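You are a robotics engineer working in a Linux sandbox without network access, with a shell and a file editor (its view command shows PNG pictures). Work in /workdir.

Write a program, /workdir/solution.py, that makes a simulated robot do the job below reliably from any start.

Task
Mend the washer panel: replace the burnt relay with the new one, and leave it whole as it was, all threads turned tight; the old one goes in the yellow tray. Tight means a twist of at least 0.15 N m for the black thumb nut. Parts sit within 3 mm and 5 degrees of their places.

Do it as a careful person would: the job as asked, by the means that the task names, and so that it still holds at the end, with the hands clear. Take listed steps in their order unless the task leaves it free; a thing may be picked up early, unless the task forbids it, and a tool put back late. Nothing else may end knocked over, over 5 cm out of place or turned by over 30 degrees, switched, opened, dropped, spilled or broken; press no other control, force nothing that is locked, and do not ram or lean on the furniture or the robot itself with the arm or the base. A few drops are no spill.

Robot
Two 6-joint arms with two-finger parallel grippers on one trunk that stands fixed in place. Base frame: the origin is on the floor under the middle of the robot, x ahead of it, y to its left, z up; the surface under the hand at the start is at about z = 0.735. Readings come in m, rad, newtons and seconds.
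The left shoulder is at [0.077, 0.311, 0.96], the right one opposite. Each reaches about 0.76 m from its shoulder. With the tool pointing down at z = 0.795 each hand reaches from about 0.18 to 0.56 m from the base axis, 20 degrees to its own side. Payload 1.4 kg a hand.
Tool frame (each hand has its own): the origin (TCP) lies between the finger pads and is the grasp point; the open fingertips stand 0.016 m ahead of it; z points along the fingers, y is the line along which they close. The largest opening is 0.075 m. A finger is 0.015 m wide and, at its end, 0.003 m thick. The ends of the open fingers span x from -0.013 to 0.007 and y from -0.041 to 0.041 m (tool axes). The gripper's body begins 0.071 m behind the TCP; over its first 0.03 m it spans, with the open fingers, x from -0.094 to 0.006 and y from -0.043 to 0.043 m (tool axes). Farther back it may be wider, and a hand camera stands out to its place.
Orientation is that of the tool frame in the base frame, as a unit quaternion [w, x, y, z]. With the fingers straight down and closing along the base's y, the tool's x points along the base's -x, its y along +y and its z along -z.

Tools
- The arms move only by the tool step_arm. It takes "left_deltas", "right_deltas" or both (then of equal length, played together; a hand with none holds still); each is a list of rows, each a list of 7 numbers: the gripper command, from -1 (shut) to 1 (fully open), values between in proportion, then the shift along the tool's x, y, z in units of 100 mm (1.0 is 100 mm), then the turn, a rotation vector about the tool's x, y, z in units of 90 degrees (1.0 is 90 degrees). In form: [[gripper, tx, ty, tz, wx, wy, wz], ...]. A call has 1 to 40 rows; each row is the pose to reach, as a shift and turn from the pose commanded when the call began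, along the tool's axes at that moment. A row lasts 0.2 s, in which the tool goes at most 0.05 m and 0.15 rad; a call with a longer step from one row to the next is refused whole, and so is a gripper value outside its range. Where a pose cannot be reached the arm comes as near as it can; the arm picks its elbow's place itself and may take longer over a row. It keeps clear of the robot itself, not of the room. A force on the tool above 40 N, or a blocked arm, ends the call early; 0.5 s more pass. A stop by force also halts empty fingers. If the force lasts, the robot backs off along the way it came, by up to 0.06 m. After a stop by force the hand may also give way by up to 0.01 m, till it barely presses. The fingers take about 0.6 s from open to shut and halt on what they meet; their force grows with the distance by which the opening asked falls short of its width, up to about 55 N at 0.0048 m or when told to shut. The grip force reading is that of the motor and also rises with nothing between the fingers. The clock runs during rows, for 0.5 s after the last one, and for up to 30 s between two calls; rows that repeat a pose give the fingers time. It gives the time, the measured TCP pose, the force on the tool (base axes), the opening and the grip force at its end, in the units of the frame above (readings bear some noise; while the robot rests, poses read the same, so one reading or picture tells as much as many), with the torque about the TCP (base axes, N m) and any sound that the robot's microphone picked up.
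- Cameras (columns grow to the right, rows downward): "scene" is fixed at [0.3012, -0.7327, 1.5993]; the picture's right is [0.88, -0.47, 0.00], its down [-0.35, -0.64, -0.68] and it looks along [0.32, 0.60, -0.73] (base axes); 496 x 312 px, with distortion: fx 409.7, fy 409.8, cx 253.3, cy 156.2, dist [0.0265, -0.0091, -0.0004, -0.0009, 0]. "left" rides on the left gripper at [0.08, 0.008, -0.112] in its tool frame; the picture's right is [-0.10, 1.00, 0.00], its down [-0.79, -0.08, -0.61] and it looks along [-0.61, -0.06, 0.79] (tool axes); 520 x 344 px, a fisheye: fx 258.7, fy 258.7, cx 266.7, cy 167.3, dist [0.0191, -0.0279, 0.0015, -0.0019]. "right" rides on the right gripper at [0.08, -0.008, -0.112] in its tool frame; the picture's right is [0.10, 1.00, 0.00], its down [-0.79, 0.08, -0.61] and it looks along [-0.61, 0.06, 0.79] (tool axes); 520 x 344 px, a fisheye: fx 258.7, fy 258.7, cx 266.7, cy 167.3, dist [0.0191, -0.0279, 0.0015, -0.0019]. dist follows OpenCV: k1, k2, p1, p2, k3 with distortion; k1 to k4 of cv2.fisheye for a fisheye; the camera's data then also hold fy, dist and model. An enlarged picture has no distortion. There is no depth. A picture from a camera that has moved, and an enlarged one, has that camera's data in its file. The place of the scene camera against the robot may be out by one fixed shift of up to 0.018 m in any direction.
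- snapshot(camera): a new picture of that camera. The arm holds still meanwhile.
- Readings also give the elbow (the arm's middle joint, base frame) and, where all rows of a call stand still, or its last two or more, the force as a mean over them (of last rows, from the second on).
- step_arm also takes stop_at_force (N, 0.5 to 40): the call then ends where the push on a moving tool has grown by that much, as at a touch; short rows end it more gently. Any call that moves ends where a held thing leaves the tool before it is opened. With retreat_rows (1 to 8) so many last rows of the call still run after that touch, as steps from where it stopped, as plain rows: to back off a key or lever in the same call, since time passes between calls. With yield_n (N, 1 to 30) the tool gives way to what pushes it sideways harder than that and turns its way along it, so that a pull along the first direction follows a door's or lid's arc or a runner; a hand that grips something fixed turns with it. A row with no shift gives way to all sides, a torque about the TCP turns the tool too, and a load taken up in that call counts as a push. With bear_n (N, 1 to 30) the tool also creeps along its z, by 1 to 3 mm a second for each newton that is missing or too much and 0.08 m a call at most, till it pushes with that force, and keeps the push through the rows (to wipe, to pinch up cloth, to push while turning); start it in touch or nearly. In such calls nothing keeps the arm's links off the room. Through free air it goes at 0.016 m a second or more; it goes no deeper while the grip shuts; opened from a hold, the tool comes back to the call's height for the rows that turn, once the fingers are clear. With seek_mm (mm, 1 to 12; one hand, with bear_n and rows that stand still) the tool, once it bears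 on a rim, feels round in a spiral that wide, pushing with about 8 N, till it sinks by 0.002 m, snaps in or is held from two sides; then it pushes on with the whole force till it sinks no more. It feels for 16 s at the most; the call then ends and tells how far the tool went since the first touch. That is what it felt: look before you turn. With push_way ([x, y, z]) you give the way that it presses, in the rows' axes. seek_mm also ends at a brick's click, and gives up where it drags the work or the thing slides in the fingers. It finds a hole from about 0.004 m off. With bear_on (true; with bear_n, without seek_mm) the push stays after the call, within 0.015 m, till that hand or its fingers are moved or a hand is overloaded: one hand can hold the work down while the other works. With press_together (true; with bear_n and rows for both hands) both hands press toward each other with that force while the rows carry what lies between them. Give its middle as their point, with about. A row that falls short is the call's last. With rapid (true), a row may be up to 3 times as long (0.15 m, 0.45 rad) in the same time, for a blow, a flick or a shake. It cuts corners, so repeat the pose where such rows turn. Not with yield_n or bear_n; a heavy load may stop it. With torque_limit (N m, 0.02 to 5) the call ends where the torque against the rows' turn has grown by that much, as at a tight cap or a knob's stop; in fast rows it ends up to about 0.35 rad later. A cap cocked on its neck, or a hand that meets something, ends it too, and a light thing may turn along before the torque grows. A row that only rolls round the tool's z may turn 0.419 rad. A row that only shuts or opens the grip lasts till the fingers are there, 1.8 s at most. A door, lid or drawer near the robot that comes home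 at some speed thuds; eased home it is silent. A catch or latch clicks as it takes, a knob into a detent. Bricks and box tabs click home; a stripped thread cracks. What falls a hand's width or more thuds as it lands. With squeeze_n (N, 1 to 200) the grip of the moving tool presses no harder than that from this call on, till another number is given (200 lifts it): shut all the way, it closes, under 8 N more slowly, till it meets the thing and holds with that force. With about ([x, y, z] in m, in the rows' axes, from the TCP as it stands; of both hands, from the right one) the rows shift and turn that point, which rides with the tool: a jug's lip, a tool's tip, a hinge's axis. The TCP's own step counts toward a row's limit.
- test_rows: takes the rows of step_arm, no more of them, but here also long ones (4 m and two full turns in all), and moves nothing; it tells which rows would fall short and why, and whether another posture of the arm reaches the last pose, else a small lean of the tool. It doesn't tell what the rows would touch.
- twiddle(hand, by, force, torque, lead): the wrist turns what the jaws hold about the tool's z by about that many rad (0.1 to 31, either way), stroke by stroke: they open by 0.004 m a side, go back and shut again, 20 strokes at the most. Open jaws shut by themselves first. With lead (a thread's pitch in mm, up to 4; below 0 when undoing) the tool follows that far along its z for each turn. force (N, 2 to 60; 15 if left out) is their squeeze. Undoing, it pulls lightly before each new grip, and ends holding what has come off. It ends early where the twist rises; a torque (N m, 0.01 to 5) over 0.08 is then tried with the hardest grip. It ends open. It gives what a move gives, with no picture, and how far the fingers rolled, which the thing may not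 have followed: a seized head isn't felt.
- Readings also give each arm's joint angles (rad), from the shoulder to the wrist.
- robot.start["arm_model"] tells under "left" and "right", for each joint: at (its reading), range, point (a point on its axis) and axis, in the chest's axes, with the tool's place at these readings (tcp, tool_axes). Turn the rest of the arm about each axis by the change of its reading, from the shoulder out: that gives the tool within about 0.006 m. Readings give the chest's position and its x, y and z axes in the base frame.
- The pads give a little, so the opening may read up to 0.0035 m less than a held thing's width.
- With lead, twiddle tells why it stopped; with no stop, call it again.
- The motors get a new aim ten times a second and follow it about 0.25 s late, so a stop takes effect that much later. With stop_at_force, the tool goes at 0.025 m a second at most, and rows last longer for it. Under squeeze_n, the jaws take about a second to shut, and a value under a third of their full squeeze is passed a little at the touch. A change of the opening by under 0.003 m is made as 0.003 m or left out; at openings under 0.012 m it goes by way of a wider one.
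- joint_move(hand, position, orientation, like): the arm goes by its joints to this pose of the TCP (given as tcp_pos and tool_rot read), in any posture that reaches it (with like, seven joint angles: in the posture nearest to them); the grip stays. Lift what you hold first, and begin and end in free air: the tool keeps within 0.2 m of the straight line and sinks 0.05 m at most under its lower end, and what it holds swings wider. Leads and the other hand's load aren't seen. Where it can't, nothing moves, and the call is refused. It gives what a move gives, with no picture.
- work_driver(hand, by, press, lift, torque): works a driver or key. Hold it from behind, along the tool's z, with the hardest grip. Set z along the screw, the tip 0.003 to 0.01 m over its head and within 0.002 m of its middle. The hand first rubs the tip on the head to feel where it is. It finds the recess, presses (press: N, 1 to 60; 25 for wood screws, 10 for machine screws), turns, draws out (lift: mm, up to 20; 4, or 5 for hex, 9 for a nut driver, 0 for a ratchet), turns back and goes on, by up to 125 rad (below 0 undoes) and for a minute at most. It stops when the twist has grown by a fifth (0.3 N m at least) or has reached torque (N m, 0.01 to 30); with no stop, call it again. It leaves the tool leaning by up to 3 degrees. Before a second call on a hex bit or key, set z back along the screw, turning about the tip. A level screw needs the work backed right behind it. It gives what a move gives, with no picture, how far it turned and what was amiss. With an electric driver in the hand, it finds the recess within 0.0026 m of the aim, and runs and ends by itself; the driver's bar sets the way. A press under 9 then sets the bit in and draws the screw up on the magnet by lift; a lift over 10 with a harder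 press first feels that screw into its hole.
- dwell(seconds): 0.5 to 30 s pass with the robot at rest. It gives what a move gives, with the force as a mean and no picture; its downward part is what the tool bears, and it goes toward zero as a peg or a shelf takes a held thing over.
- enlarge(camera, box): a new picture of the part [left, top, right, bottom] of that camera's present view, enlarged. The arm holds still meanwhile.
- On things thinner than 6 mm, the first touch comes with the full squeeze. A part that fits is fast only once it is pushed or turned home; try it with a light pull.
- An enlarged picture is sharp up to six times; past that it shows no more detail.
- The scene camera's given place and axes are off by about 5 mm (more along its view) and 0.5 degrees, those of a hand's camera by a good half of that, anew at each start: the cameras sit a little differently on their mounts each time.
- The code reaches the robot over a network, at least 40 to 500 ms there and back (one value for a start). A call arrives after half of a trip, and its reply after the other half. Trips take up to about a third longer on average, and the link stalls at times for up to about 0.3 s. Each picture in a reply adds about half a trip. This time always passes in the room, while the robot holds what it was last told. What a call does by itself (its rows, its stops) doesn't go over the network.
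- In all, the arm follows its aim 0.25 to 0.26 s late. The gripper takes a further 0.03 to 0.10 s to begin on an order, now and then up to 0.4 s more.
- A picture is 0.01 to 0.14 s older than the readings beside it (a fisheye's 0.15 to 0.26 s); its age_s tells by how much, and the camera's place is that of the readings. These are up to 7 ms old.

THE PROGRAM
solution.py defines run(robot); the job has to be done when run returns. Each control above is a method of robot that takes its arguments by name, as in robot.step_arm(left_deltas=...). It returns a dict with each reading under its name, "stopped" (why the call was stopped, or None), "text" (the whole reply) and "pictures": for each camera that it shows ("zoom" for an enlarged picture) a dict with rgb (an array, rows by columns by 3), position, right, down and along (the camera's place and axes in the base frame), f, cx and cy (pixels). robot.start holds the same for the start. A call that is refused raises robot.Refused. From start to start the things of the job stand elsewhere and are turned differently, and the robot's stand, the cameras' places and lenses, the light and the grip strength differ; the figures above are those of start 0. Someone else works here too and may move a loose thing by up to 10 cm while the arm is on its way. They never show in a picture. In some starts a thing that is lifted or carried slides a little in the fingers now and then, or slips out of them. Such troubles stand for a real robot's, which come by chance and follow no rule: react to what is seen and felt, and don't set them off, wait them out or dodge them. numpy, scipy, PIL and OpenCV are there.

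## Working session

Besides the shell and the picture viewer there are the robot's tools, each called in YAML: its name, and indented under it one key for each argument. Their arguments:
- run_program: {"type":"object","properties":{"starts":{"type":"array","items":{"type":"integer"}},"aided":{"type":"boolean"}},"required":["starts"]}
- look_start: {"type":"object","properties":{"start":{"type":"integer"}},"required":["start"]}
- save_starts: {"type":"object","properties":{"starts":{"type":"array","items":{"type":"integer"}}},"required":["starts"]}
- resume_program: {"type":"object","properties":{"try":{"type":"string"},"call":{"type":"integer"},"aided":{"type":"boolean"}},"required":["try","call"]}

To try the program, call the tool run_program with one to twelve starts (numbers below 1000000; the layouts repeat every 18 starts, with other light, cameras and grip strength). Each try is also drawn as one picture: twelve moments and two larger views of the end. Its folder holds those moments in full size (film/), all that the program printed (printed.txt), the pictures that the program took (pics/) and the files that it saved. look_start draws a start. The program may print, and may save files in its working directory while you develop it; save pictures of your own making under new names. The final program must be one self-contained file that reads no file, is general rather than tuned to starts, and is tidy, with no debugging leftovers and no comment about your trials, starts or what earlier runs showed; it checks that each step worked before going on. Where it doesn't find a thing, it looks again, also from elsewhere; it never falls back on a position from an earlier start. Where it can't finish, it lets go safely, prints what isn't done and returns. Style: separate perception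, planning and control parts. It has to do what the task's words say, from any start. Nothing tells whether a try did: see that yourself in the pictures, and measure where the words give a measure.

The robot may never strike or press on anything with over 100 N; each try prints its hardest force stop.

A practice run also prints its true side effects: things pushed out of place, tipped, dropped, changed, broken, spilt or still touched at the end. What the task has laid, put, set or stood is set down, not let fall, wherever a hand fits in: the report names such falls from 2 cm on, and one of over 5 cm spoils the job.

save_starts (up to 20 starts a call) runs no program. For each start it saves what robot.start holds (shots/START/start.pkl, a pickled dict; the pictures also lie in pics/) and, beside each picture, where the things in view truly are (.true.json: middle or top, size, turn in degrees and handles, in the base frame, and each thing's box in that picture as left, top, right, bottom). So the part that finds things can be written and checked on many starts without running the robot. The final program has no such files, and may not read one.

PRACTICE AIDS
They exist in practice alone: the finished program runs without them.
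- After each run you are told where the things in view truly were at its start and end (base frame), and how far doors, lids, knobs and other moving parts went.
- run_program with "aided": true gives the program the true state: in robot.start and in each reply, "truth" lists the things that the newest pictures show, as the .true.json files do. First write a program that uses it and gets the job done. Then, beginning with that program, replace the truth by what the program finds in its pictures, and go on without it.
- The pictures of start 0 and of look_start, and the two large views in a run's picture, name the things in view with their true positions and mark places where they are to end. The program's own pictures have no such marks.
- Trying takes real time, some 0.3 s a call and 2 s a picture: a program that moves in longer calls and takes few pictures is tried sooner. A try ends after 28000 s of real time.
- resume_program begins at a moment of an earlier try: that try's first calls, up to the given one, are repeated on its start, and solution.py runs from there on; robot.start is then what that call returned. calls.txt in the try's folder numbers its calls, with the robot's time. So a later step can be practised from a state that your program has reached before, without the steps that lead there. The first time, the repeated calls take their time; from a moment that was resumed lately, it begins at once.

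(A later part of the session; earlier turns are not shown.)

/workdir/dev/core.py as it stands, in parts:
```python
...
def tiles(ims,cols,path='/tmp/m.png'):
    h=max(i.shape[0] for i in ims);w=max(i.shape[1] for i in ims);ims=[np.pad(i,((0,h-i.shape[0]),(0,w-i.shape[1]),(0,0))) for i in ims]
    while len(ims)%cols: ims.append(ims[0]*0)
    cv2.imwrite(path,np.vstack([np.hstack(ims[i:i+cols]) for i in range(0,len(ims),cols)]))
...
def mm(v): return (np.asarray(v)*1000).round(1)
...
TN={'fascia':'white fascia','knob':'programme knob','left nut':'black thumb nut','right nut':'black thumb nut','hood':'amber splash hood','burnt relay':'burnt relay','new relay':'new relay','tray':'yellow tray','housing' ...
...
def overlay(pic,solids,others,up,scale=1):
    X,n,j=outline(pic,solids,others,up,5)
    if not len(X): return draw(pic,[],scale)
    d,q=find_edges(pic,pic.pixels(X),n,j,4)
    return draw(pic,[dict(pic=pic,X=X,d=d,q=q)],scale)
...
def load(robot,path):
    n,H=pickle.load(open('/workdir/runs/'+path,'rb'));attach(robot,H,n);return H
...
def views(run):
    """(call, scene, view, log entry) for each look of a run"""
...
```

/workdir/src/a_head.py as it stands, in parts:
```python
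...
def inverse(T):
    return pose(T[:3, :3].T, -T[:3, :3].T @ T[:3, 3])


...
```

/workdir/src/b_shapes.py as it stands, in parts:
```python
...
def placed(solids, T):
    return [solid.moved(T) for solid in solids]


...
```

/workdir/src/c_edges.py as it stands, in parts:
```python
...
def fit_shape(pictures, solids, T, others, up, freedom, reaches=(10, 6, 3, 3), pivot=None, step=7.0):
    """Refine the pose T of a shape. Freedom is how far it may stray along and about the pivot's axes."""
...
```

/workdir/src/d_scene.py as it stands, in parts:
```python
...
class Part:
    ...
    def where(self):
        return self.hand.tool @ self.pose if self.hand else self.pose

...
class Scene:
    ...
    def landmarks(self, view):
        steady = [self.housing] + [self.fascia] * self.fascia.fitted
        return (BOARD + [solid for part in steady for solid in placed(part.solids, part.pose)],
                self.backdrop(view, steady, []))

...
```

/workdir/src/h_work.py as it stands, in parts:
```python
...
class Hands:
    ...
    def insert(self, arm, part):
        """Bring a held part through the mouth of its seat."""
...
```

View /tmp/m.png

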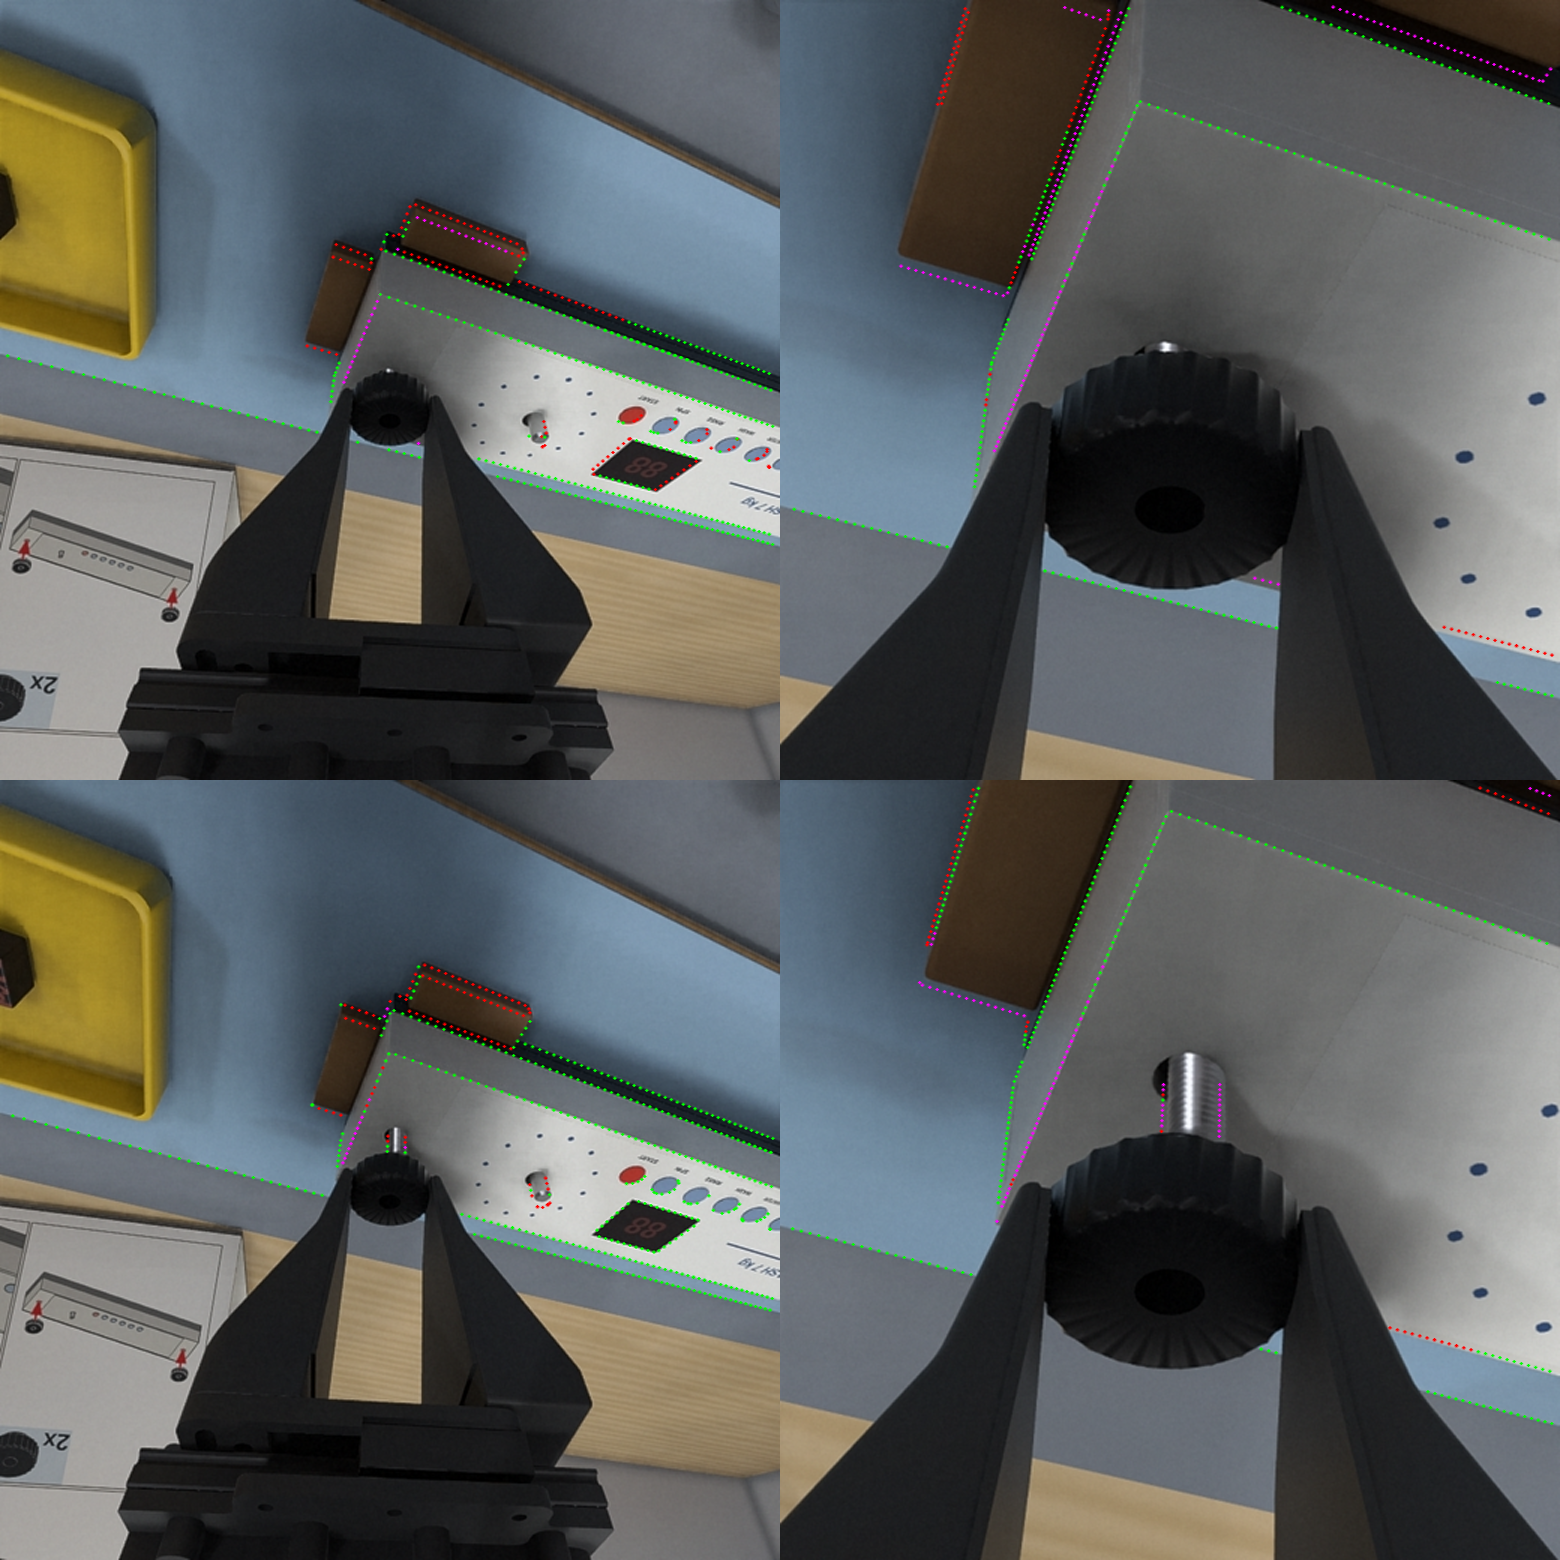

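```bash
cd /workdir; cat > /tmp/p.py <<'E'
import sys;sys.path.insert(0,'/workdir/dev')
from core import *
run=sys.argv[1];V=views(run)
L=pickle.load(open(f'/workdir/runs/{run}/log.pkl','rb'))
def tru(n,name):
    for e in [x for x in L if x['n']<=n][::-1]:
        T=e['r'].get('truth')
        if T:
            b=[t for t in T if t['name']=='panel kit board'];c=[t for t in T if t['name']==TN[name]]
            if b and c: return (mm(np.array(c[0]['centre'])-b[0]['centre'])).tolist(),c[0]['yaw'],c[0].get('tilt'),mm(b[0]['centre']).tolist(),b[0]['yaw']
for n,(sc,v,e) in V.items():
    if int(sys.argv[2])<=n<=int(sys.argv[3]): print(n,v.arm.side[0],'H',mm(gap(sc.housing.pose,np.eye(4)))[[0,1,5]],'F',mm(gap(sc.fascia.where(),np.eye(4))),sc.fascia.fitted,tru(n,'housing'),tru(n,'fascia')[:3])
E
python3 /tmp/p.py 033_start5 270 460 | cut -c1-220; sed -n '/^def fit_shape/,/^def sweep/p' src/c_edges.py; sed -n '/^def find_edges/,/^class Match/p' src/c_edges.py
```

```text
275 l H [ 0.  -0.2  1.9] F [-204.4   -0.     0.     0.     0.    -1.6] False ([0.0, -1.0, 25.0], -90.0, 0, [530.0, -65.0, 743.0], -90.0) ([-202.0, -1.0, 4.0], -90.0, 0)
280 l H [-0.  -0.2  1.1] F [-204.4   -0.     0.     0.     0.    -1.6] False ([0.0, -1.0, 25.0], -90.0, 0, [530.0, -65.0, 743.0], -90.0) ([-202.0, -1.0, 4.0], -90.0, 0)
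283 r H [-0.1 -0.2  0.3] F [-204.4   -0.     0.     0.     0.    -1.6] False ([0.0, -1.0, 25.0], -90.0, 0, [530.0, -65.0, 743.0], -90.0) ([-202.0, -1.0, 4.0], -90.0, 0)
291 r H [-0.1 -0.2  0.3] F [ -1.    1.5  73.8  -6.2 -11.8   3.1] False ([0.0, -1.0, 25.0], -90.0, 0, [530.0, -65.0, 743.0], -90.0) ([0.0, -3.0, 76.0], -90.0, 1)
293 l H [-0.1 -0.2  0.3] F [ -1.3   1.3  72.2  -4.5 -10.1   3. ] False ([0.0, -1.0, 25.0], -90.0, 0, [530.0, -65.0, 743.0], -90.0) ([0.0, -3.0, 75.0], -90.0, 1)
295 l H [-0.2 -0.4  0.8] F [ 1.8 -1.2 37.9 -3.5 -6.8  2. ] False ([0.0, -1.0, 25.0], -90.0, 0, [530.0, -65.0, 743.0], -90.0) ([2.0, -2.0, 42.0], -90.0, 1)
318 r H [-0.1 -0.4  0.8] F [-0.6 -0.4 37.8  1.1  5.9  0.7] False ([0.0, 0.0, 25.0], -90.0, 0, [530.0, -65.0, 743.0], -90.0) ([-2.0, 2.0, 41.0], -90.0, 0)
319 l H [-0.1 -0.4  0.8] F [-1.3 -0.2 38.1 11.1 11.6  2.8] False ([0.0, 0.0, 25.0], -90.0, 0, [530.0, -65.0, 743.0], -90.0) ([-2.0, 2.0, 41.0], -90.0, 0)
321 l H [-0.1 -0.3  0.2] F [-3.   2.4 37.7 -1.8 10.2  9.2] False ([0.0, 0.0, 25.0], -90.0, 0, [530.0, -65.0, 743.0], -90.0) ([-1.0, 0.0, 41.0], -90.0, 0)
338 l H [-0.  -0.2 -0.2] F [-1.1 -0.6 21.2 -2.2  2.5  1.2] False ([0.0, 0.0, 25.0], -90.0, 0, [530.0, -65.0, 743.0], -90.0) ([1.0, 0.0, 25.0], -90.0, 0)
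342 r H [-0.  -0.1 -1. ] F [-0.  -0.1 21.   0.  -0.  -1. ] True ([0.0, 0.0, 25.0], -90.0, 0, [530.0, -65.0, 743.0], -90.0) ([1.0, 0.0, 25.0], -90.0, 0)
345 l H [-0.  -0.1 -1. ] F [ 0.   0.1 21.   0.  -0.  -1.5] True ([0.0, 0.0, 25.0], -90.0, 0, [530.0, -65.0, 743.0], -90.0) ([-1.0, -1.0, 25.0], -90.0, 0)
355 l H [-0.  -0.1 -1. ] F [ 0.   0.1 21.   0.  -0.  -1.5] True ([0.0, 0.0, 25.0], -90.0, 0, [530.0, -65.0, 743.0], -90.0) ([-1.0, -1.0, 25.0], -90.0, 0)
358 l H [ 0.3 -0.5 -2.2] F [-0.1  0.1 21.   0.  -0.  -2. ] True ([0.0, 0.0, 25.0], -90.0, 0, [530.0, -65.0, 743.0], -90.0) ([-1.0, -1.0, 25.0], -90.0, 0)
374 l H [ 0.3  0.8 -0.5] F [-0.1  0.  21.   0.  -0.  -2.3] True ([0.0, 0.0, 25.0], -90.0, 0, [530.0, -65.0, 743.0], -90.0) ([0.0, -1.0, 25.0], -90.0, 0)
380 l H [-0.   0.8 -0.4] F [-0.1  0.  21.   0.  -0.  -2.9] True ([0.0, 0.0, 25.0], -90.0, 0, [530.0, -65.0, 743.0], -90.0) ([0.0, -1.0, 25.0], -90.0, 0)
415 l H [-0.1  0.6 -0.9] F [-0.4 -0.2 21.   0.  -0.  -5.6] True ([0.0, 0.0, 25.0], -90.0, 0, [530.0, -65.0, 743.0], -90.0) ([1.0, -1.0, 25.0], -90.0, 0)
418 r H [-0.6  0.4 -2.3] F [-0.5 -0.3 21.   0.  -0.  -7. ] True ([0.0, 0.0, 25.0], -90.0, 0, [530.0, -65.0, 743.0], -90.0) ([1.0, -1.0, 25.0], -90.0, 0)
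427 r H [-0.6  0.4 -2.3] F [-0.5 -0.3 21.   0.  -0.  -7. ] True ([0.0, 0.0, 25.0], -90.0, 0, [530.0, -65.0, 743.0], -90.0) ([1.0, -1.0, 25.0], -90.0, 0)
430 r H [-0.6  0.4 -2.3] F [-0.5 -0.3 21.   0.  -0.  -6.2] True ([0.0, 0.0, 25.0], -90.0, 0, [530.0, -65.0, 743.0], -90.0) ([1.0, -1.0, 25.0], -90.0, 0)
447 r H [-0.8  1.1 -2.3] F [-0.5 -0.2 21.   0.  -0.  -6.8] True ([1.0, 0.0, 25.0], -90.0, 0, [530.0, -65.0, 743.0], -90.0) ([1.0, -1.0, 25.0], -90.0, 0)
458 r H [-0.8  1.1 -2.3] F [-0.5 -0.2 21.   0.  -0.  -6.8] True ([0.0, 0.0, 25.0], -90.0, 0, [531.0, -65.0, 743.0], -90.0) ([0.0, -1.0, 25.0], -90.0, 0)
def fit_shape(pictures, solids, T, others, up, freedom, reaches=(10, 6, 3, 3), pivot=None, step=7.0):
    """Refine the pose T of a shape. Freedom is how far it may stray along and about the pivot's axes."""
    pivot = np.eye(4) if pivot is None else pivot
    prior, moved = np.diag(1 / np.array(freedom, float) ** 2), np.zeros(6)
    for reach in reaches:
        shape, frame, rows = placed(solids, T), T @ pivot, []
        for picture in pictures:
            points, normals, jumps = outline(picture, shape, others, up, step)
            if not len(points):
                continue
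            span = max(3, round(reach * (picture.f / pictures[0].f) ** 0.7))
            distance, weight = find_edges(picture, picture.pixels(points), normals, jumps, span)
            pull = np.c_[normals, -(normals * points[:, :2]).sum(1) / points[:, 2]] * (picture.f / points[:, 2:])
            rows.append(np.c_[pull @ frame[:3, :3], np.cross(points - frame[:3, 3], pull) @ frame[:3, :3],
                              distance, weight, np.full(len(points), span),
                              np.maximum(1.3, 0.35 * MM * picture.f / points[:, 2])])
        if not rows:
            return Match(T)
        rows = np.vstack(rows)
        J, (distance, weight, span, tolerance) = rows[:, :6], rows[:, 6:].T
        change = np.zeros(6)
        for width in np.geomspace(0.6, 0.15, 8):
            trust = 0.4 * weight / (1 + ((distance - J @ change) / np.maximum(width * span, 0.7)) ** 2) ** 2
            information = J.T @ (J * trust[:, None]) + prior
            change = np.linalg.solve(information, J.T @ (trust * distance) - prior @ moved)
        moved += change
        T = frame @ twist(change) @ inverse(pivot)
    good = (weight > 0) & (np.abs(distance - J @ change) < tolerance)
    return Match(T, int(good.sum()), float(good.mean()), np.linalg.inv(information))


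def sweep(picture, solids, starts, others, up, frame, ranges, keep=1, step=12.0, blur=2.5):
def find_edges(picture, pixels, normals, jumps, reach):
    """How far along each normal the expected colour step lies, and how well it shows (0 to 1)."""
    offsets = np.arange(-reach - 4, reach + 4.1)
    line = pixels[:, None] + offsets[None, :, None] * normals[:, None]
    aside = (normals[:, ::-1] * [1, -1])[:, None]
    profile = sum(picture.colours(line + k * aside) for k in range(-2, 3)) / 5
    slope = gaussian_filter1d(profile @ HUE_FIRST, 1.1, axis=1, order=1)[:, 3:-3]
    jumps = jumps @ HUE_FIRST
    offsets = offsets[4:-4]
    size, change = np.linalg.norm(jumps, axis=2, keepdims=True), np.linalg.norm(slope, axis=2)[:, None]
    rise = np.where(size > 0, np.einsum('nrc,nkc->nkr', slope, jumps / (size + 1e-6)), change)
    before, here, after = rise[..., :-2], rise[..., 1:-1], rise[..., 2:]
    likeness = here / (change[..., 1:-1] + 1e-6)
    strength = np.clip(here / (0.12 * np.maximum(size, [[20], [40]])), 0, 1)
    peak = (here >= before) & (here > after) & (likeness > [[0.55], [0.7]]) & (here > 1.2) & (strength > 0.25)
    strength *= [[1], [0.7]]
    score = peak * strength * likeness * np.exp(-0.5 * (offsets / reach) ** 2)
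    best = np.arange(len(pixels)), *np.unravel_index(score.reshape(len(pixels), -1).argmax(1), score.shape[1:])
    a, b, c = before[best], here[best], after[best]
    found = score[best] > 0
    distance = offsets[best[2]] + 0.5 * (a - c) / np.minimum(a - 2 * b + c, -1e-6) + BLOOM * np.sign(jumps[:, 0].sum(1))
    return distance * found, strength[best] * found


class Match:
```

```bash
cd /workdir; cat > /tmp/f.py <<'E'
import sys;sys.path.insert(0,'/workdir/dev')
from core import *
run=sys.argv[1];V=views(run);ims=[]
for n in map(int,sys.argv[2:]):
  for nominal in (0,1):
    sc,v,e=views(run)[n] if nominal else V[n];arm=v.arm
    held=[p for p in sc.parts if p.hand is arm]
    if nominal:
        sc.housing.pose=np.eye(4);sc.fascia.pose=sc.fascia.home if sc.fascia.fitted else sc.fascia.pose
    marks,others=sc.landmarks(v);t0=arm.tool
    for k in range(2):
        m=fit_shape(v.pictures,marks,v.board,others,v.up,[.005]*3+[.03]*3,(10,6,4,3),arm.tool)
        arm.tool=inverse(m.pose)@arm.mount;marks,others=sc.landmarks(v)
    print(n,'nominal' if nominal else 'asis',m.count,round(m.share,2),mm(gap(arm.tool,t0)),[mm(p.where()[:3,3]) for p in held],mm(np.sqrt(np.diag(m.spread))))
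    if nominal: ims+=[overlay(p,placed(marks,v.board),others,v.up,1.5) for p in v.pictures]
tiles(ims[:4],2)
E
python3 /tmp/f.py 033_start5 447 430 427 478 374
```

```text
447 asis 423 0.64 [-0.5  0.   0.9 -3.3  3.2 -2.9] [array([  -4.5, -122. ,   55.1])] [0.1 0.1 0.3 2.4 1.4 1.5]
447 nominal 618 0.8 [ 2.4  0.3 -1.7  3.   2.   6.7] [array([  -1.5, -121.6,   52.5])] [0.1 0.1 0.3 2.  1.3 1.2]
430 asis 457 0.74 [ 0.   0.  -0.1 -0.5 -0.5 -0.5] [array([  -0.5, -123.2,   61.3])] [0.1 0.1 0.4 2.  1.5 1.2]
430 nominal 605 0.84 [ 1.4 -0.   0.1  2.7  8.9  6.5] [array([   0.6, -123.2,   61.5])] [0.1 0.1 0.3 2.2 1.5 1.2]
427 asis 451 0.76 [ 0.   0.  -0.1 -0.2 -0.8 -0.2] [array([  -4.4, -120.8,   68.7])] [0.1 0.2 0.4 2.4 1.6 1.5]
427 nominal 586 0.82 [ 1.8 -0.  -0.5  4.9  6.1  8. ] [array([  -2.8, -120.8,   68.3])] [0.1 0.2 0.3 2.4 1.4 1.4]
478 asis 438 0.68 [-0.3  0.   0.6 -2.1  1.8 -1.9] [array([  -4.9, -122.2,   56.1])] [0.1 0.1 0.3 2.3 1.4 1.4]
478 nominal 587 0.78 [ 2.5  0.2 -1.9  3.8  1.7  7.4] [array([  -2. , -121.8,   53.6])] [0.1 0.1 0.3 2.1 1.5 1.2]
374 asis 606 0.76 [-0.  -0.  -0.   0.6 -0.4  0.4] [array([  0.2, 122.7,  51.4])] [0.1 0.1 0.2 1.2 1.  0.7]
374 nominal 636 0.75 [-0.2 -0.1  0.   1.2 -0.8  2.6] [array([ -0. , 122.7,  51.5])] [0.1 0.1 0.2 1.3 1.1 0.7]
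```

View /tmp/m.png

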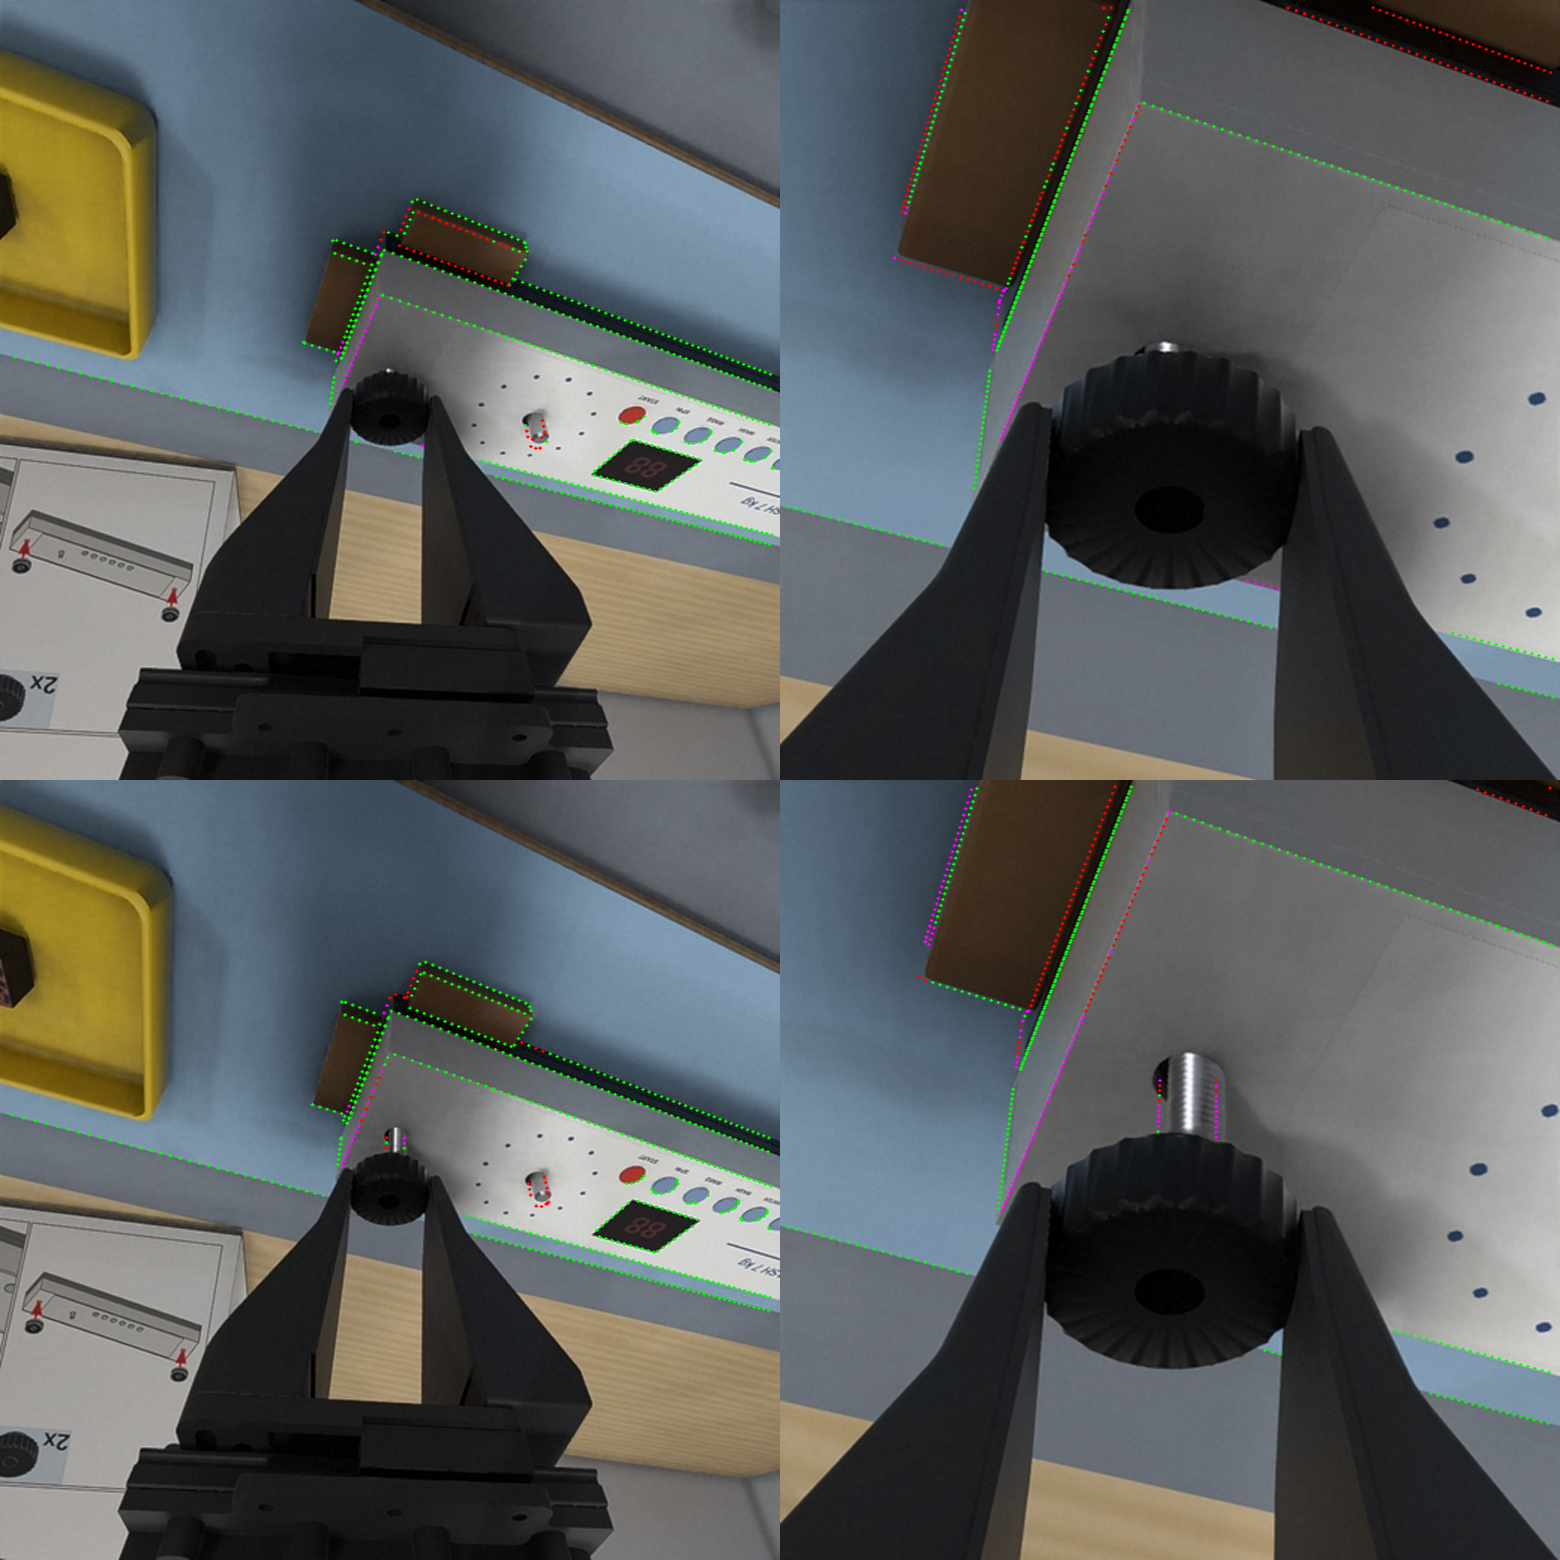

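```bash
cd /workdir; sed -n '1,/^def find_edges/p' src/c_edges.py; sed -n '/^class Match/,/^def fit_shape/p' src/c_edges.py; sed -n '/^def sweep/,$p' src/c_edges.py; sed -n 1,54p src/b_shapes.py
```

```text
# ======================================================================================
# Perception: matching shapes to pictures (all in the camera's frame)
# ======================================================================================

HUE_FIRST = (np.eye(3) - 0.6 / 3).astype(np.float32)      # plays brightness down, and shadows with it
SHADOW = 0.45                                             # share of the light left in a shadow
BLOOM = 0.3                                               # px by which light spreads into dark


class Picture:
    """An enlarged, hence undistorted, picture."""

    def __init__(self, data):
        self.rgb = data['rgb'].astype(np.float32)
        self.f = data['f']
        self.centre = np.array([data['cx'], data['cy']])
        self.size = np.array(self.rgb.shape[1::-1])

    def pixels(self, points):
        return points[..., :2] / points[..., 2:] * self.f + self.centre

    def rays(self, pixels):
        return np.c_[(pixels - self.centre) / self.f, np.ones(len(pixels))]

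    def colours(self, pixels):
        pixels = pixels.astype(np.float32)
        return cv2.remap(self.rgb, pixels[..., 0], pixels[..., 1], cv2.INTER_LINEAR,
                         borderMode=cv2.BORDER_REPLICATE)


def camera_pose(data):
    return pose(squared(np.array([data['right'], data['down'], data['along']]).T), data['position'])


def cast(solids, rays):
    """Depth, index of the solid (-1 for none) and face normal that each ray meets."""
    depth, which, normal = np.full(len(rays), np.inf), np.full(len(rays), -1), np.zeros((len(rays), 3))
    for i, solid in enumerate(solids):
        z = solid.points[:, 2:]
        if z.max() < 0.01:
            continue
        near = np.arange(len(rays))
        if z.min() > 0.01:
            seen = solid.points[:, :2] / z
            near = near[((rays[:, :2] >= seen.min(0)) & (rays[:, :2] <= seen.max(0))).all(1)]
        if not len(near):
            continue
        slope = rays[near] @ solid.normals.T
        t = -solid.offsets / np.where(np.abs(slope) < 1e-12, 1e-12, slope)
        entries = np.where(slope < 0, t, -np.inf)
        face, entry = entries.argmax(1), entries.max(1)
        hit = (entry <= np.where(slope < 0, np.inf, t).min(1)) & (entry > 0) & (entry < depth[near])
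        near = near[hit]
        depth[near], which[near], normal[near] = entry[hit], i, solid.normals[face[hit]]
    return depth, which, normal


def shade(solids, which, normal, up):
    colours = np.array([solid.colour for solid in solids] + [MAT])
    return colours[which] * np.where(which < 0, 1, 0.68 + 0.32 * (normal @ up))[:, None]


def outline(picture, solids, others, up, step=7.0):
    """Points on the solids' visible edges, their normals in the picture and the colour steps there.

    Each has two steps: with what lies behind the edge lit, and in shadow. Zero stands for any step.
    """
    points, ways, owner = [np.zeros((0, 3))], [np.zeros((0, 3))], [np.zeros(0, int)]
    for i, solid in enumerate(solids):
        if solid.dull:
            continue
        front = solid.offsets[solid.edges[:, 2:]] > 0
        shown = (front[:, 0] != front[:, 1]) | (front[:, 0] & solid.crease)
        a, b = solid.points[solid.edges[shown, 0]], solid.points[solid.edges[shown, 1]]
        if not len(a):
            continue
        length = np.linalg.norm(b - a, axis=1) * picture.f / np.maximum((a[:, 2] + b[:, 2]) / 2, 0.12)
        ends = np.cumsum(length)
        marks = np.arange(step / 2, ends[-1], step)
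        k = np.searchsorted(ends, marks)
        points.append(b[k] + (a - b)[k] * ((ends[k] - marks) / length[k])[:, None])
        ways.append((b - a)[k])
        owner.append(np.full(len(k), i))
    points, ways, owner = np.vstack(points), np.vstack(ways), np.concatenate(owner)
    pixels = picture.pixels(points)
    keep = (points[:, 2] > 0.04) & ((pixels > 4) & (pixels < picture.size - 5)).all(1)
    points, ways, owner, pixels = points[keep], ways[keep], owner[keep], pixels[keep]
    along = ways[:, :2] - points[:, :2] / points[:, 2:] * ways[:, 2:]
    normals = along[:, ::-1] * [-1, 1] / (np.linalg.norm(along, axis=1)[:, None] + 1e-12)
    probes = pixels + np.array([-2.5, -0.15, 0.15, 2.5])[:, None, None] * normals
    everything = solids + others
    depth, which, faces = cast(everything, picture.rays(probes.reshape(-1, 2)))
    colour = shade(everything, which, faces, up).reshape(4, -1, 3)
    behind = depth.reshape(4, -1)[1:3] - points[:, 2]
    own = (which.reshape(4, -1)[1:3] == owner) & (behind < MM)
    steps = np.linalg.norm(np.diff(colour, axis=0), axis=2)
    shiny = np.array([solid.shiny for solid in solids])[owner]
    keep = own.any(0) & (behind.min(0) > -MM) & (steps[0] < 25) & ((steps[1] > 40) | shiny) & (steps[2] < 25)
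    dimmed = colour[1:3] * np.where(own, 1, SHADOW)[..., None]
    jumps = np.stack([colour[2] - colour[1], dimmed[1] - dimmed[0]], 1) * ~shiny[:, None, None]
    return points[keep], normals[keep], jumps[keep]


def find_edges(picture, pixels, normals, jumps, reach):
class Match:
    """A fitted pose; count edge points, a share of all that should show, agree with it."""

    def __init__(self, T, count=0, share=0.0, spread=None):
        self.pose, self.count, self.share, self.spread = T, count, share, spread


def fit_shape(pictures, solids, T, others, up, freedom, reaches=(10, 6, 3, 3), pivot=None, step=7.0):
def sweep(picture, solids, starts, others, up, frame, ranges, keep=1, step=12.0, blur=2.5):
    """Try a grid of shifts and turns in the given frame from some poses; those whose edges match best."""
    soft = cv2.GaussianBlur(picture.rgb @ HUE_FIRST, (0, 0), blur)
    slopes = np.concatenate([cv2.Sobel(soft, -1, 1, 0), cv2.Sobel(soft, -1, 0, 1)], 2) / 8
    slopes /= np.linalg.norm(slopes, axis=2, keepdims=True) + 4 / blur
    cells = np.stack(np.meshgrid(*[np.arange(np.size(r)) for r in ranges], indexing='ij'), -1).reshape(-1, 6)
    grid = np.stack([np.atleast_1d(r)[c] for r, c in zip(ranges, cells.T)], 1).astype(float)
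    found = []
    for T in starts:
        points, normals, jumps = outline(picture, placed(solids, T), others, up, step)
        jumps = jumps @ HUE_FIRST
        jumps *= [[1], [0.85]] / (np.linalg.norm(jumps, axis=2, keepdims=True) + 1e-6)
        wanted = np.concatenate([normals[:, None, :1] * jumps, normals[:, None, 1:] * jumps], 2).astype(np.float32)
        local, scores, shiny = carry(inverse(frame), points), [], ~jumps.any((1, 2))
        for part in np.array_split(grid, len(grid) // 500 + 1):
            tried = carry(frame, local @ rotation(part[:, 3:]).transpose(0, 2, 1) + part[:, None, :3])
            pixels = np.rint(picture.pixels(tried)).astype(int)
            inside = ((pixels >= 0) & (pixels < picture.size)).all(2)
            pixels = np.clip(pixels, 0, picture.size - 1)
            there = slopes[pixels[..., 1], pixels[..., 0]]
            agreement = np.maximum(*[np.einsum('knc,nc->kn', there, wanted[:, k]) for k in range(2)])
            across = there[:, shiny, :3] * normals[shiny, :1] + there[:, shiny, 3:] * normals[shiny, 1:]
            agreement[:, shiny] = np.linalg.norm(across, axis=2)
            scores.append((np.maximum(agreement, 0) ** 2 * inside).sum(1) / (len(points) + 3))
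        scores = np.concatenate(scores)
        for _ in range(keep):
            best = scores.argmax()
            found.append((scores[best], frame @ twist(grid[best]) @ inverse(frame) @ T))
            scores[np.abs(cells - cells[best]).max(1) <= 2] = -1
    return [T for _, T in sorted(found, key=lambda entry: -entry[0])[:keep]]


def likeness(rgb, colour):
    """How well colours agree, from 0 to 1. Brightness counts for little, as glare and shade change it."""
    difference = rgb - colour
    bright = difference.mean(-1)
    strength = np.linalg.norm(colour - colour.mean(-1, keepdims=True), axis=-1)
    hue = np.linalg.norm(difference - bright[..., None], axis=-1) / (10 + 0.3 * strength)
    return np.exp(-0.5 * (hue ** 2 + (bright / 55) ** 2))


def white_balance(picture, solids, up):
    """The gains that turn the picture's colours into the model's, judged on the board and the mat."""
    pixels = np.array(list(itertools.product(*[np.linspace(5, size - 6, 36) for size in picture.size])))
    _, which, normal = cast(solids, picture.rays(pixels))
    model, seen = shade(solids, which, normal, up), picture.colours(pixels[None])[0]
    usable = (model.min(1) > 100) & (seen.max(1) < 250) & (seen[:, 2] > 0.95 * seen[:, 0]) & (seen.min(1) > 40)
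    return np.median(model[usable] / seen[usable], axis=0) if usable.sum() > 30 else np.ones(3)


def blobs(score, footprint, yaws):
    """How well, and at which yaw, a footprint (corners, in cells) covers a high score and is ringed by a low one."""
    radius = int(np.linalg.norm(footprint, axis=1).max()) + 6
    best, turn = np.full(score.shape, -1.0, np.float32), np.zeros(score.shape)
    for yaw in yaws:
        inner = np.zeros((2 * radius + 1,) * 2, np.uint8)
        corners = (footprint @ rotation(UP * yaw)[:2, :2].T)[:, ::-1] + radius
        cv2.fillConvexPoly(inner, cv2.convexHull(np.rint(corners * 16).astype(np.int32)), 1, shift=4)
        ring = cv2.dilate(inner, np.ones((11, 11), np.uint8)) - cv2.dilate(inner, np.ones((3, 3), np.uint8))
        here = cv2.filter2D(score, -1, (inner / inner.sum() - ring / ring.sum()).astype(np.float32),
                            borderType=cv2.BORDER_CONSTANT)
        turn[here > best] = yaw
        best = np.maximum(best, here)
    return best, turn


def circles(image, radius):
    """How well the edges about each cell run in a circle."""
    slope = cv2.Sobel(image, -1, 1, 0) + 1j * cv2.Sobel(image, -1, 0, 1)
    way = (slope ** 2).sum(2) / ((np.abs(slope) ** 2).sum(2) + 20 ** 2)
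    marks = np.arange(-int(radius) - 3, int(radius) + 4)
    offset = marks + 1j * marks[:, None]
    ring = np.exp(-0.5 * (np.abs(offset) - radius) ** 2)
    return fftconvolve(way, ring / ring.sum() * np.exp(-2j * np.angle(offset)), 'same').real


def peaks(score, keep):
    cells = np.argwhere((score == maximum_filter(score, 11)) & (score > 0.06))
    return sorted(map(tuple, cells), key=lambda cell: -score[cell])[:keep]


def lettering_upright(picture, T, height):
    """Whether the relay's bold line of print lies toward its own x."""
    x, y = np.meshgrid(np.arange(-7, 7.1, 0.2) * MM, np.arange(-9, 9.1, 0.2) * MM, indexing='ij')
    green = picture.colours(picture.pixels(carry(T, np.stack([x, y, np.full_like(x, height)], -1))))[..., 1] ** 2
    ink = np.maximum(green - 1.3 * cv2.morphologyEx(green, cv2.MORPH_OPEN, np.ones((15, 15))), 0)
    return (ink * np.sign(x)).sum() > 0


# ======================================================================================
# Shapes of the kit and the gripper (mm)
# ======================================================================================

class Solid:
    """A convex lump of one colour. The edges of a dull one are not matched; a shiny one's may have any colour."""

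    def __init__(self, corners, colour, dull=False, shiny=False):
        self.points = np.array(corners, float) * MM
        self.colour = np.array(colour, float)
        self.dull, self.shiny = dull, shiny
        hull = ConvexHull(self.points)
        planes, face = np.unique(np.round(hull.equations, 7) + 0.0, axis=0, return_inverse=True)
        self.normals, self.offsets = planes[:, :3], planes[:, 3]
        self.edges = np.array([
            [*np.delete(triangle, k), face[i], face[j]]
            for i, triangle in enumerate(hull.simplices)
            for k, j in enumerate(hull.neighbors[i])
            if i < j and self.normals[face[i]] @ self.normals[face[j]] < 0.9999])
        self.crease = (self.normals[self.edges[:, 2]] * self.normals[self.edges[:, 3]]).sum(1) < 0.8

    def moved(self, T):
        other = copy.copy(self)
        other.points = carry(T, self.points)
        other.normals = self.normals @ T[:3, :3].T
        other.offsets = self.offsets - other.normals @ T[:3, 3]
        return other

    def distance(self, points):
        """A lower bound of each point's distance; below zero inside."""
        return (points @ self.normals.T + self.offsets).max(-1)

    def frame(self):
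        """Points along the edges."""
        a, b = self.points[self.edges[:, 0]], self.points[self.edges[:, 1]]
        return np.vstack([a + (b - a) * s for s in np.linspace(0, 1, 9)])


def placed(solids, T):
    return [solid.moved(T) for solid in solids]


def box(xs, ys, zs, colour, **more):
    return Solid([(x, y, z) for x in xs for y in ys for z in zs], colour, **more)


def drum(x, y, rings, colour, sides=32, **more):
    angles = np.arange(sides) * 2 * np.pi / sides
    return Solid([(x + r * np.cos(a), y + r * np.sin(a), z) for r, z in rings for a in angles], colour, **more)


def tray_wall(half_length, outside, side):
    """Corners of a wall with rounded ends: along it, across it and up."""
    return np.array([(end * (half_length - inset - a), side * (outside - inset - b), z) for end in (-1, 1)
```

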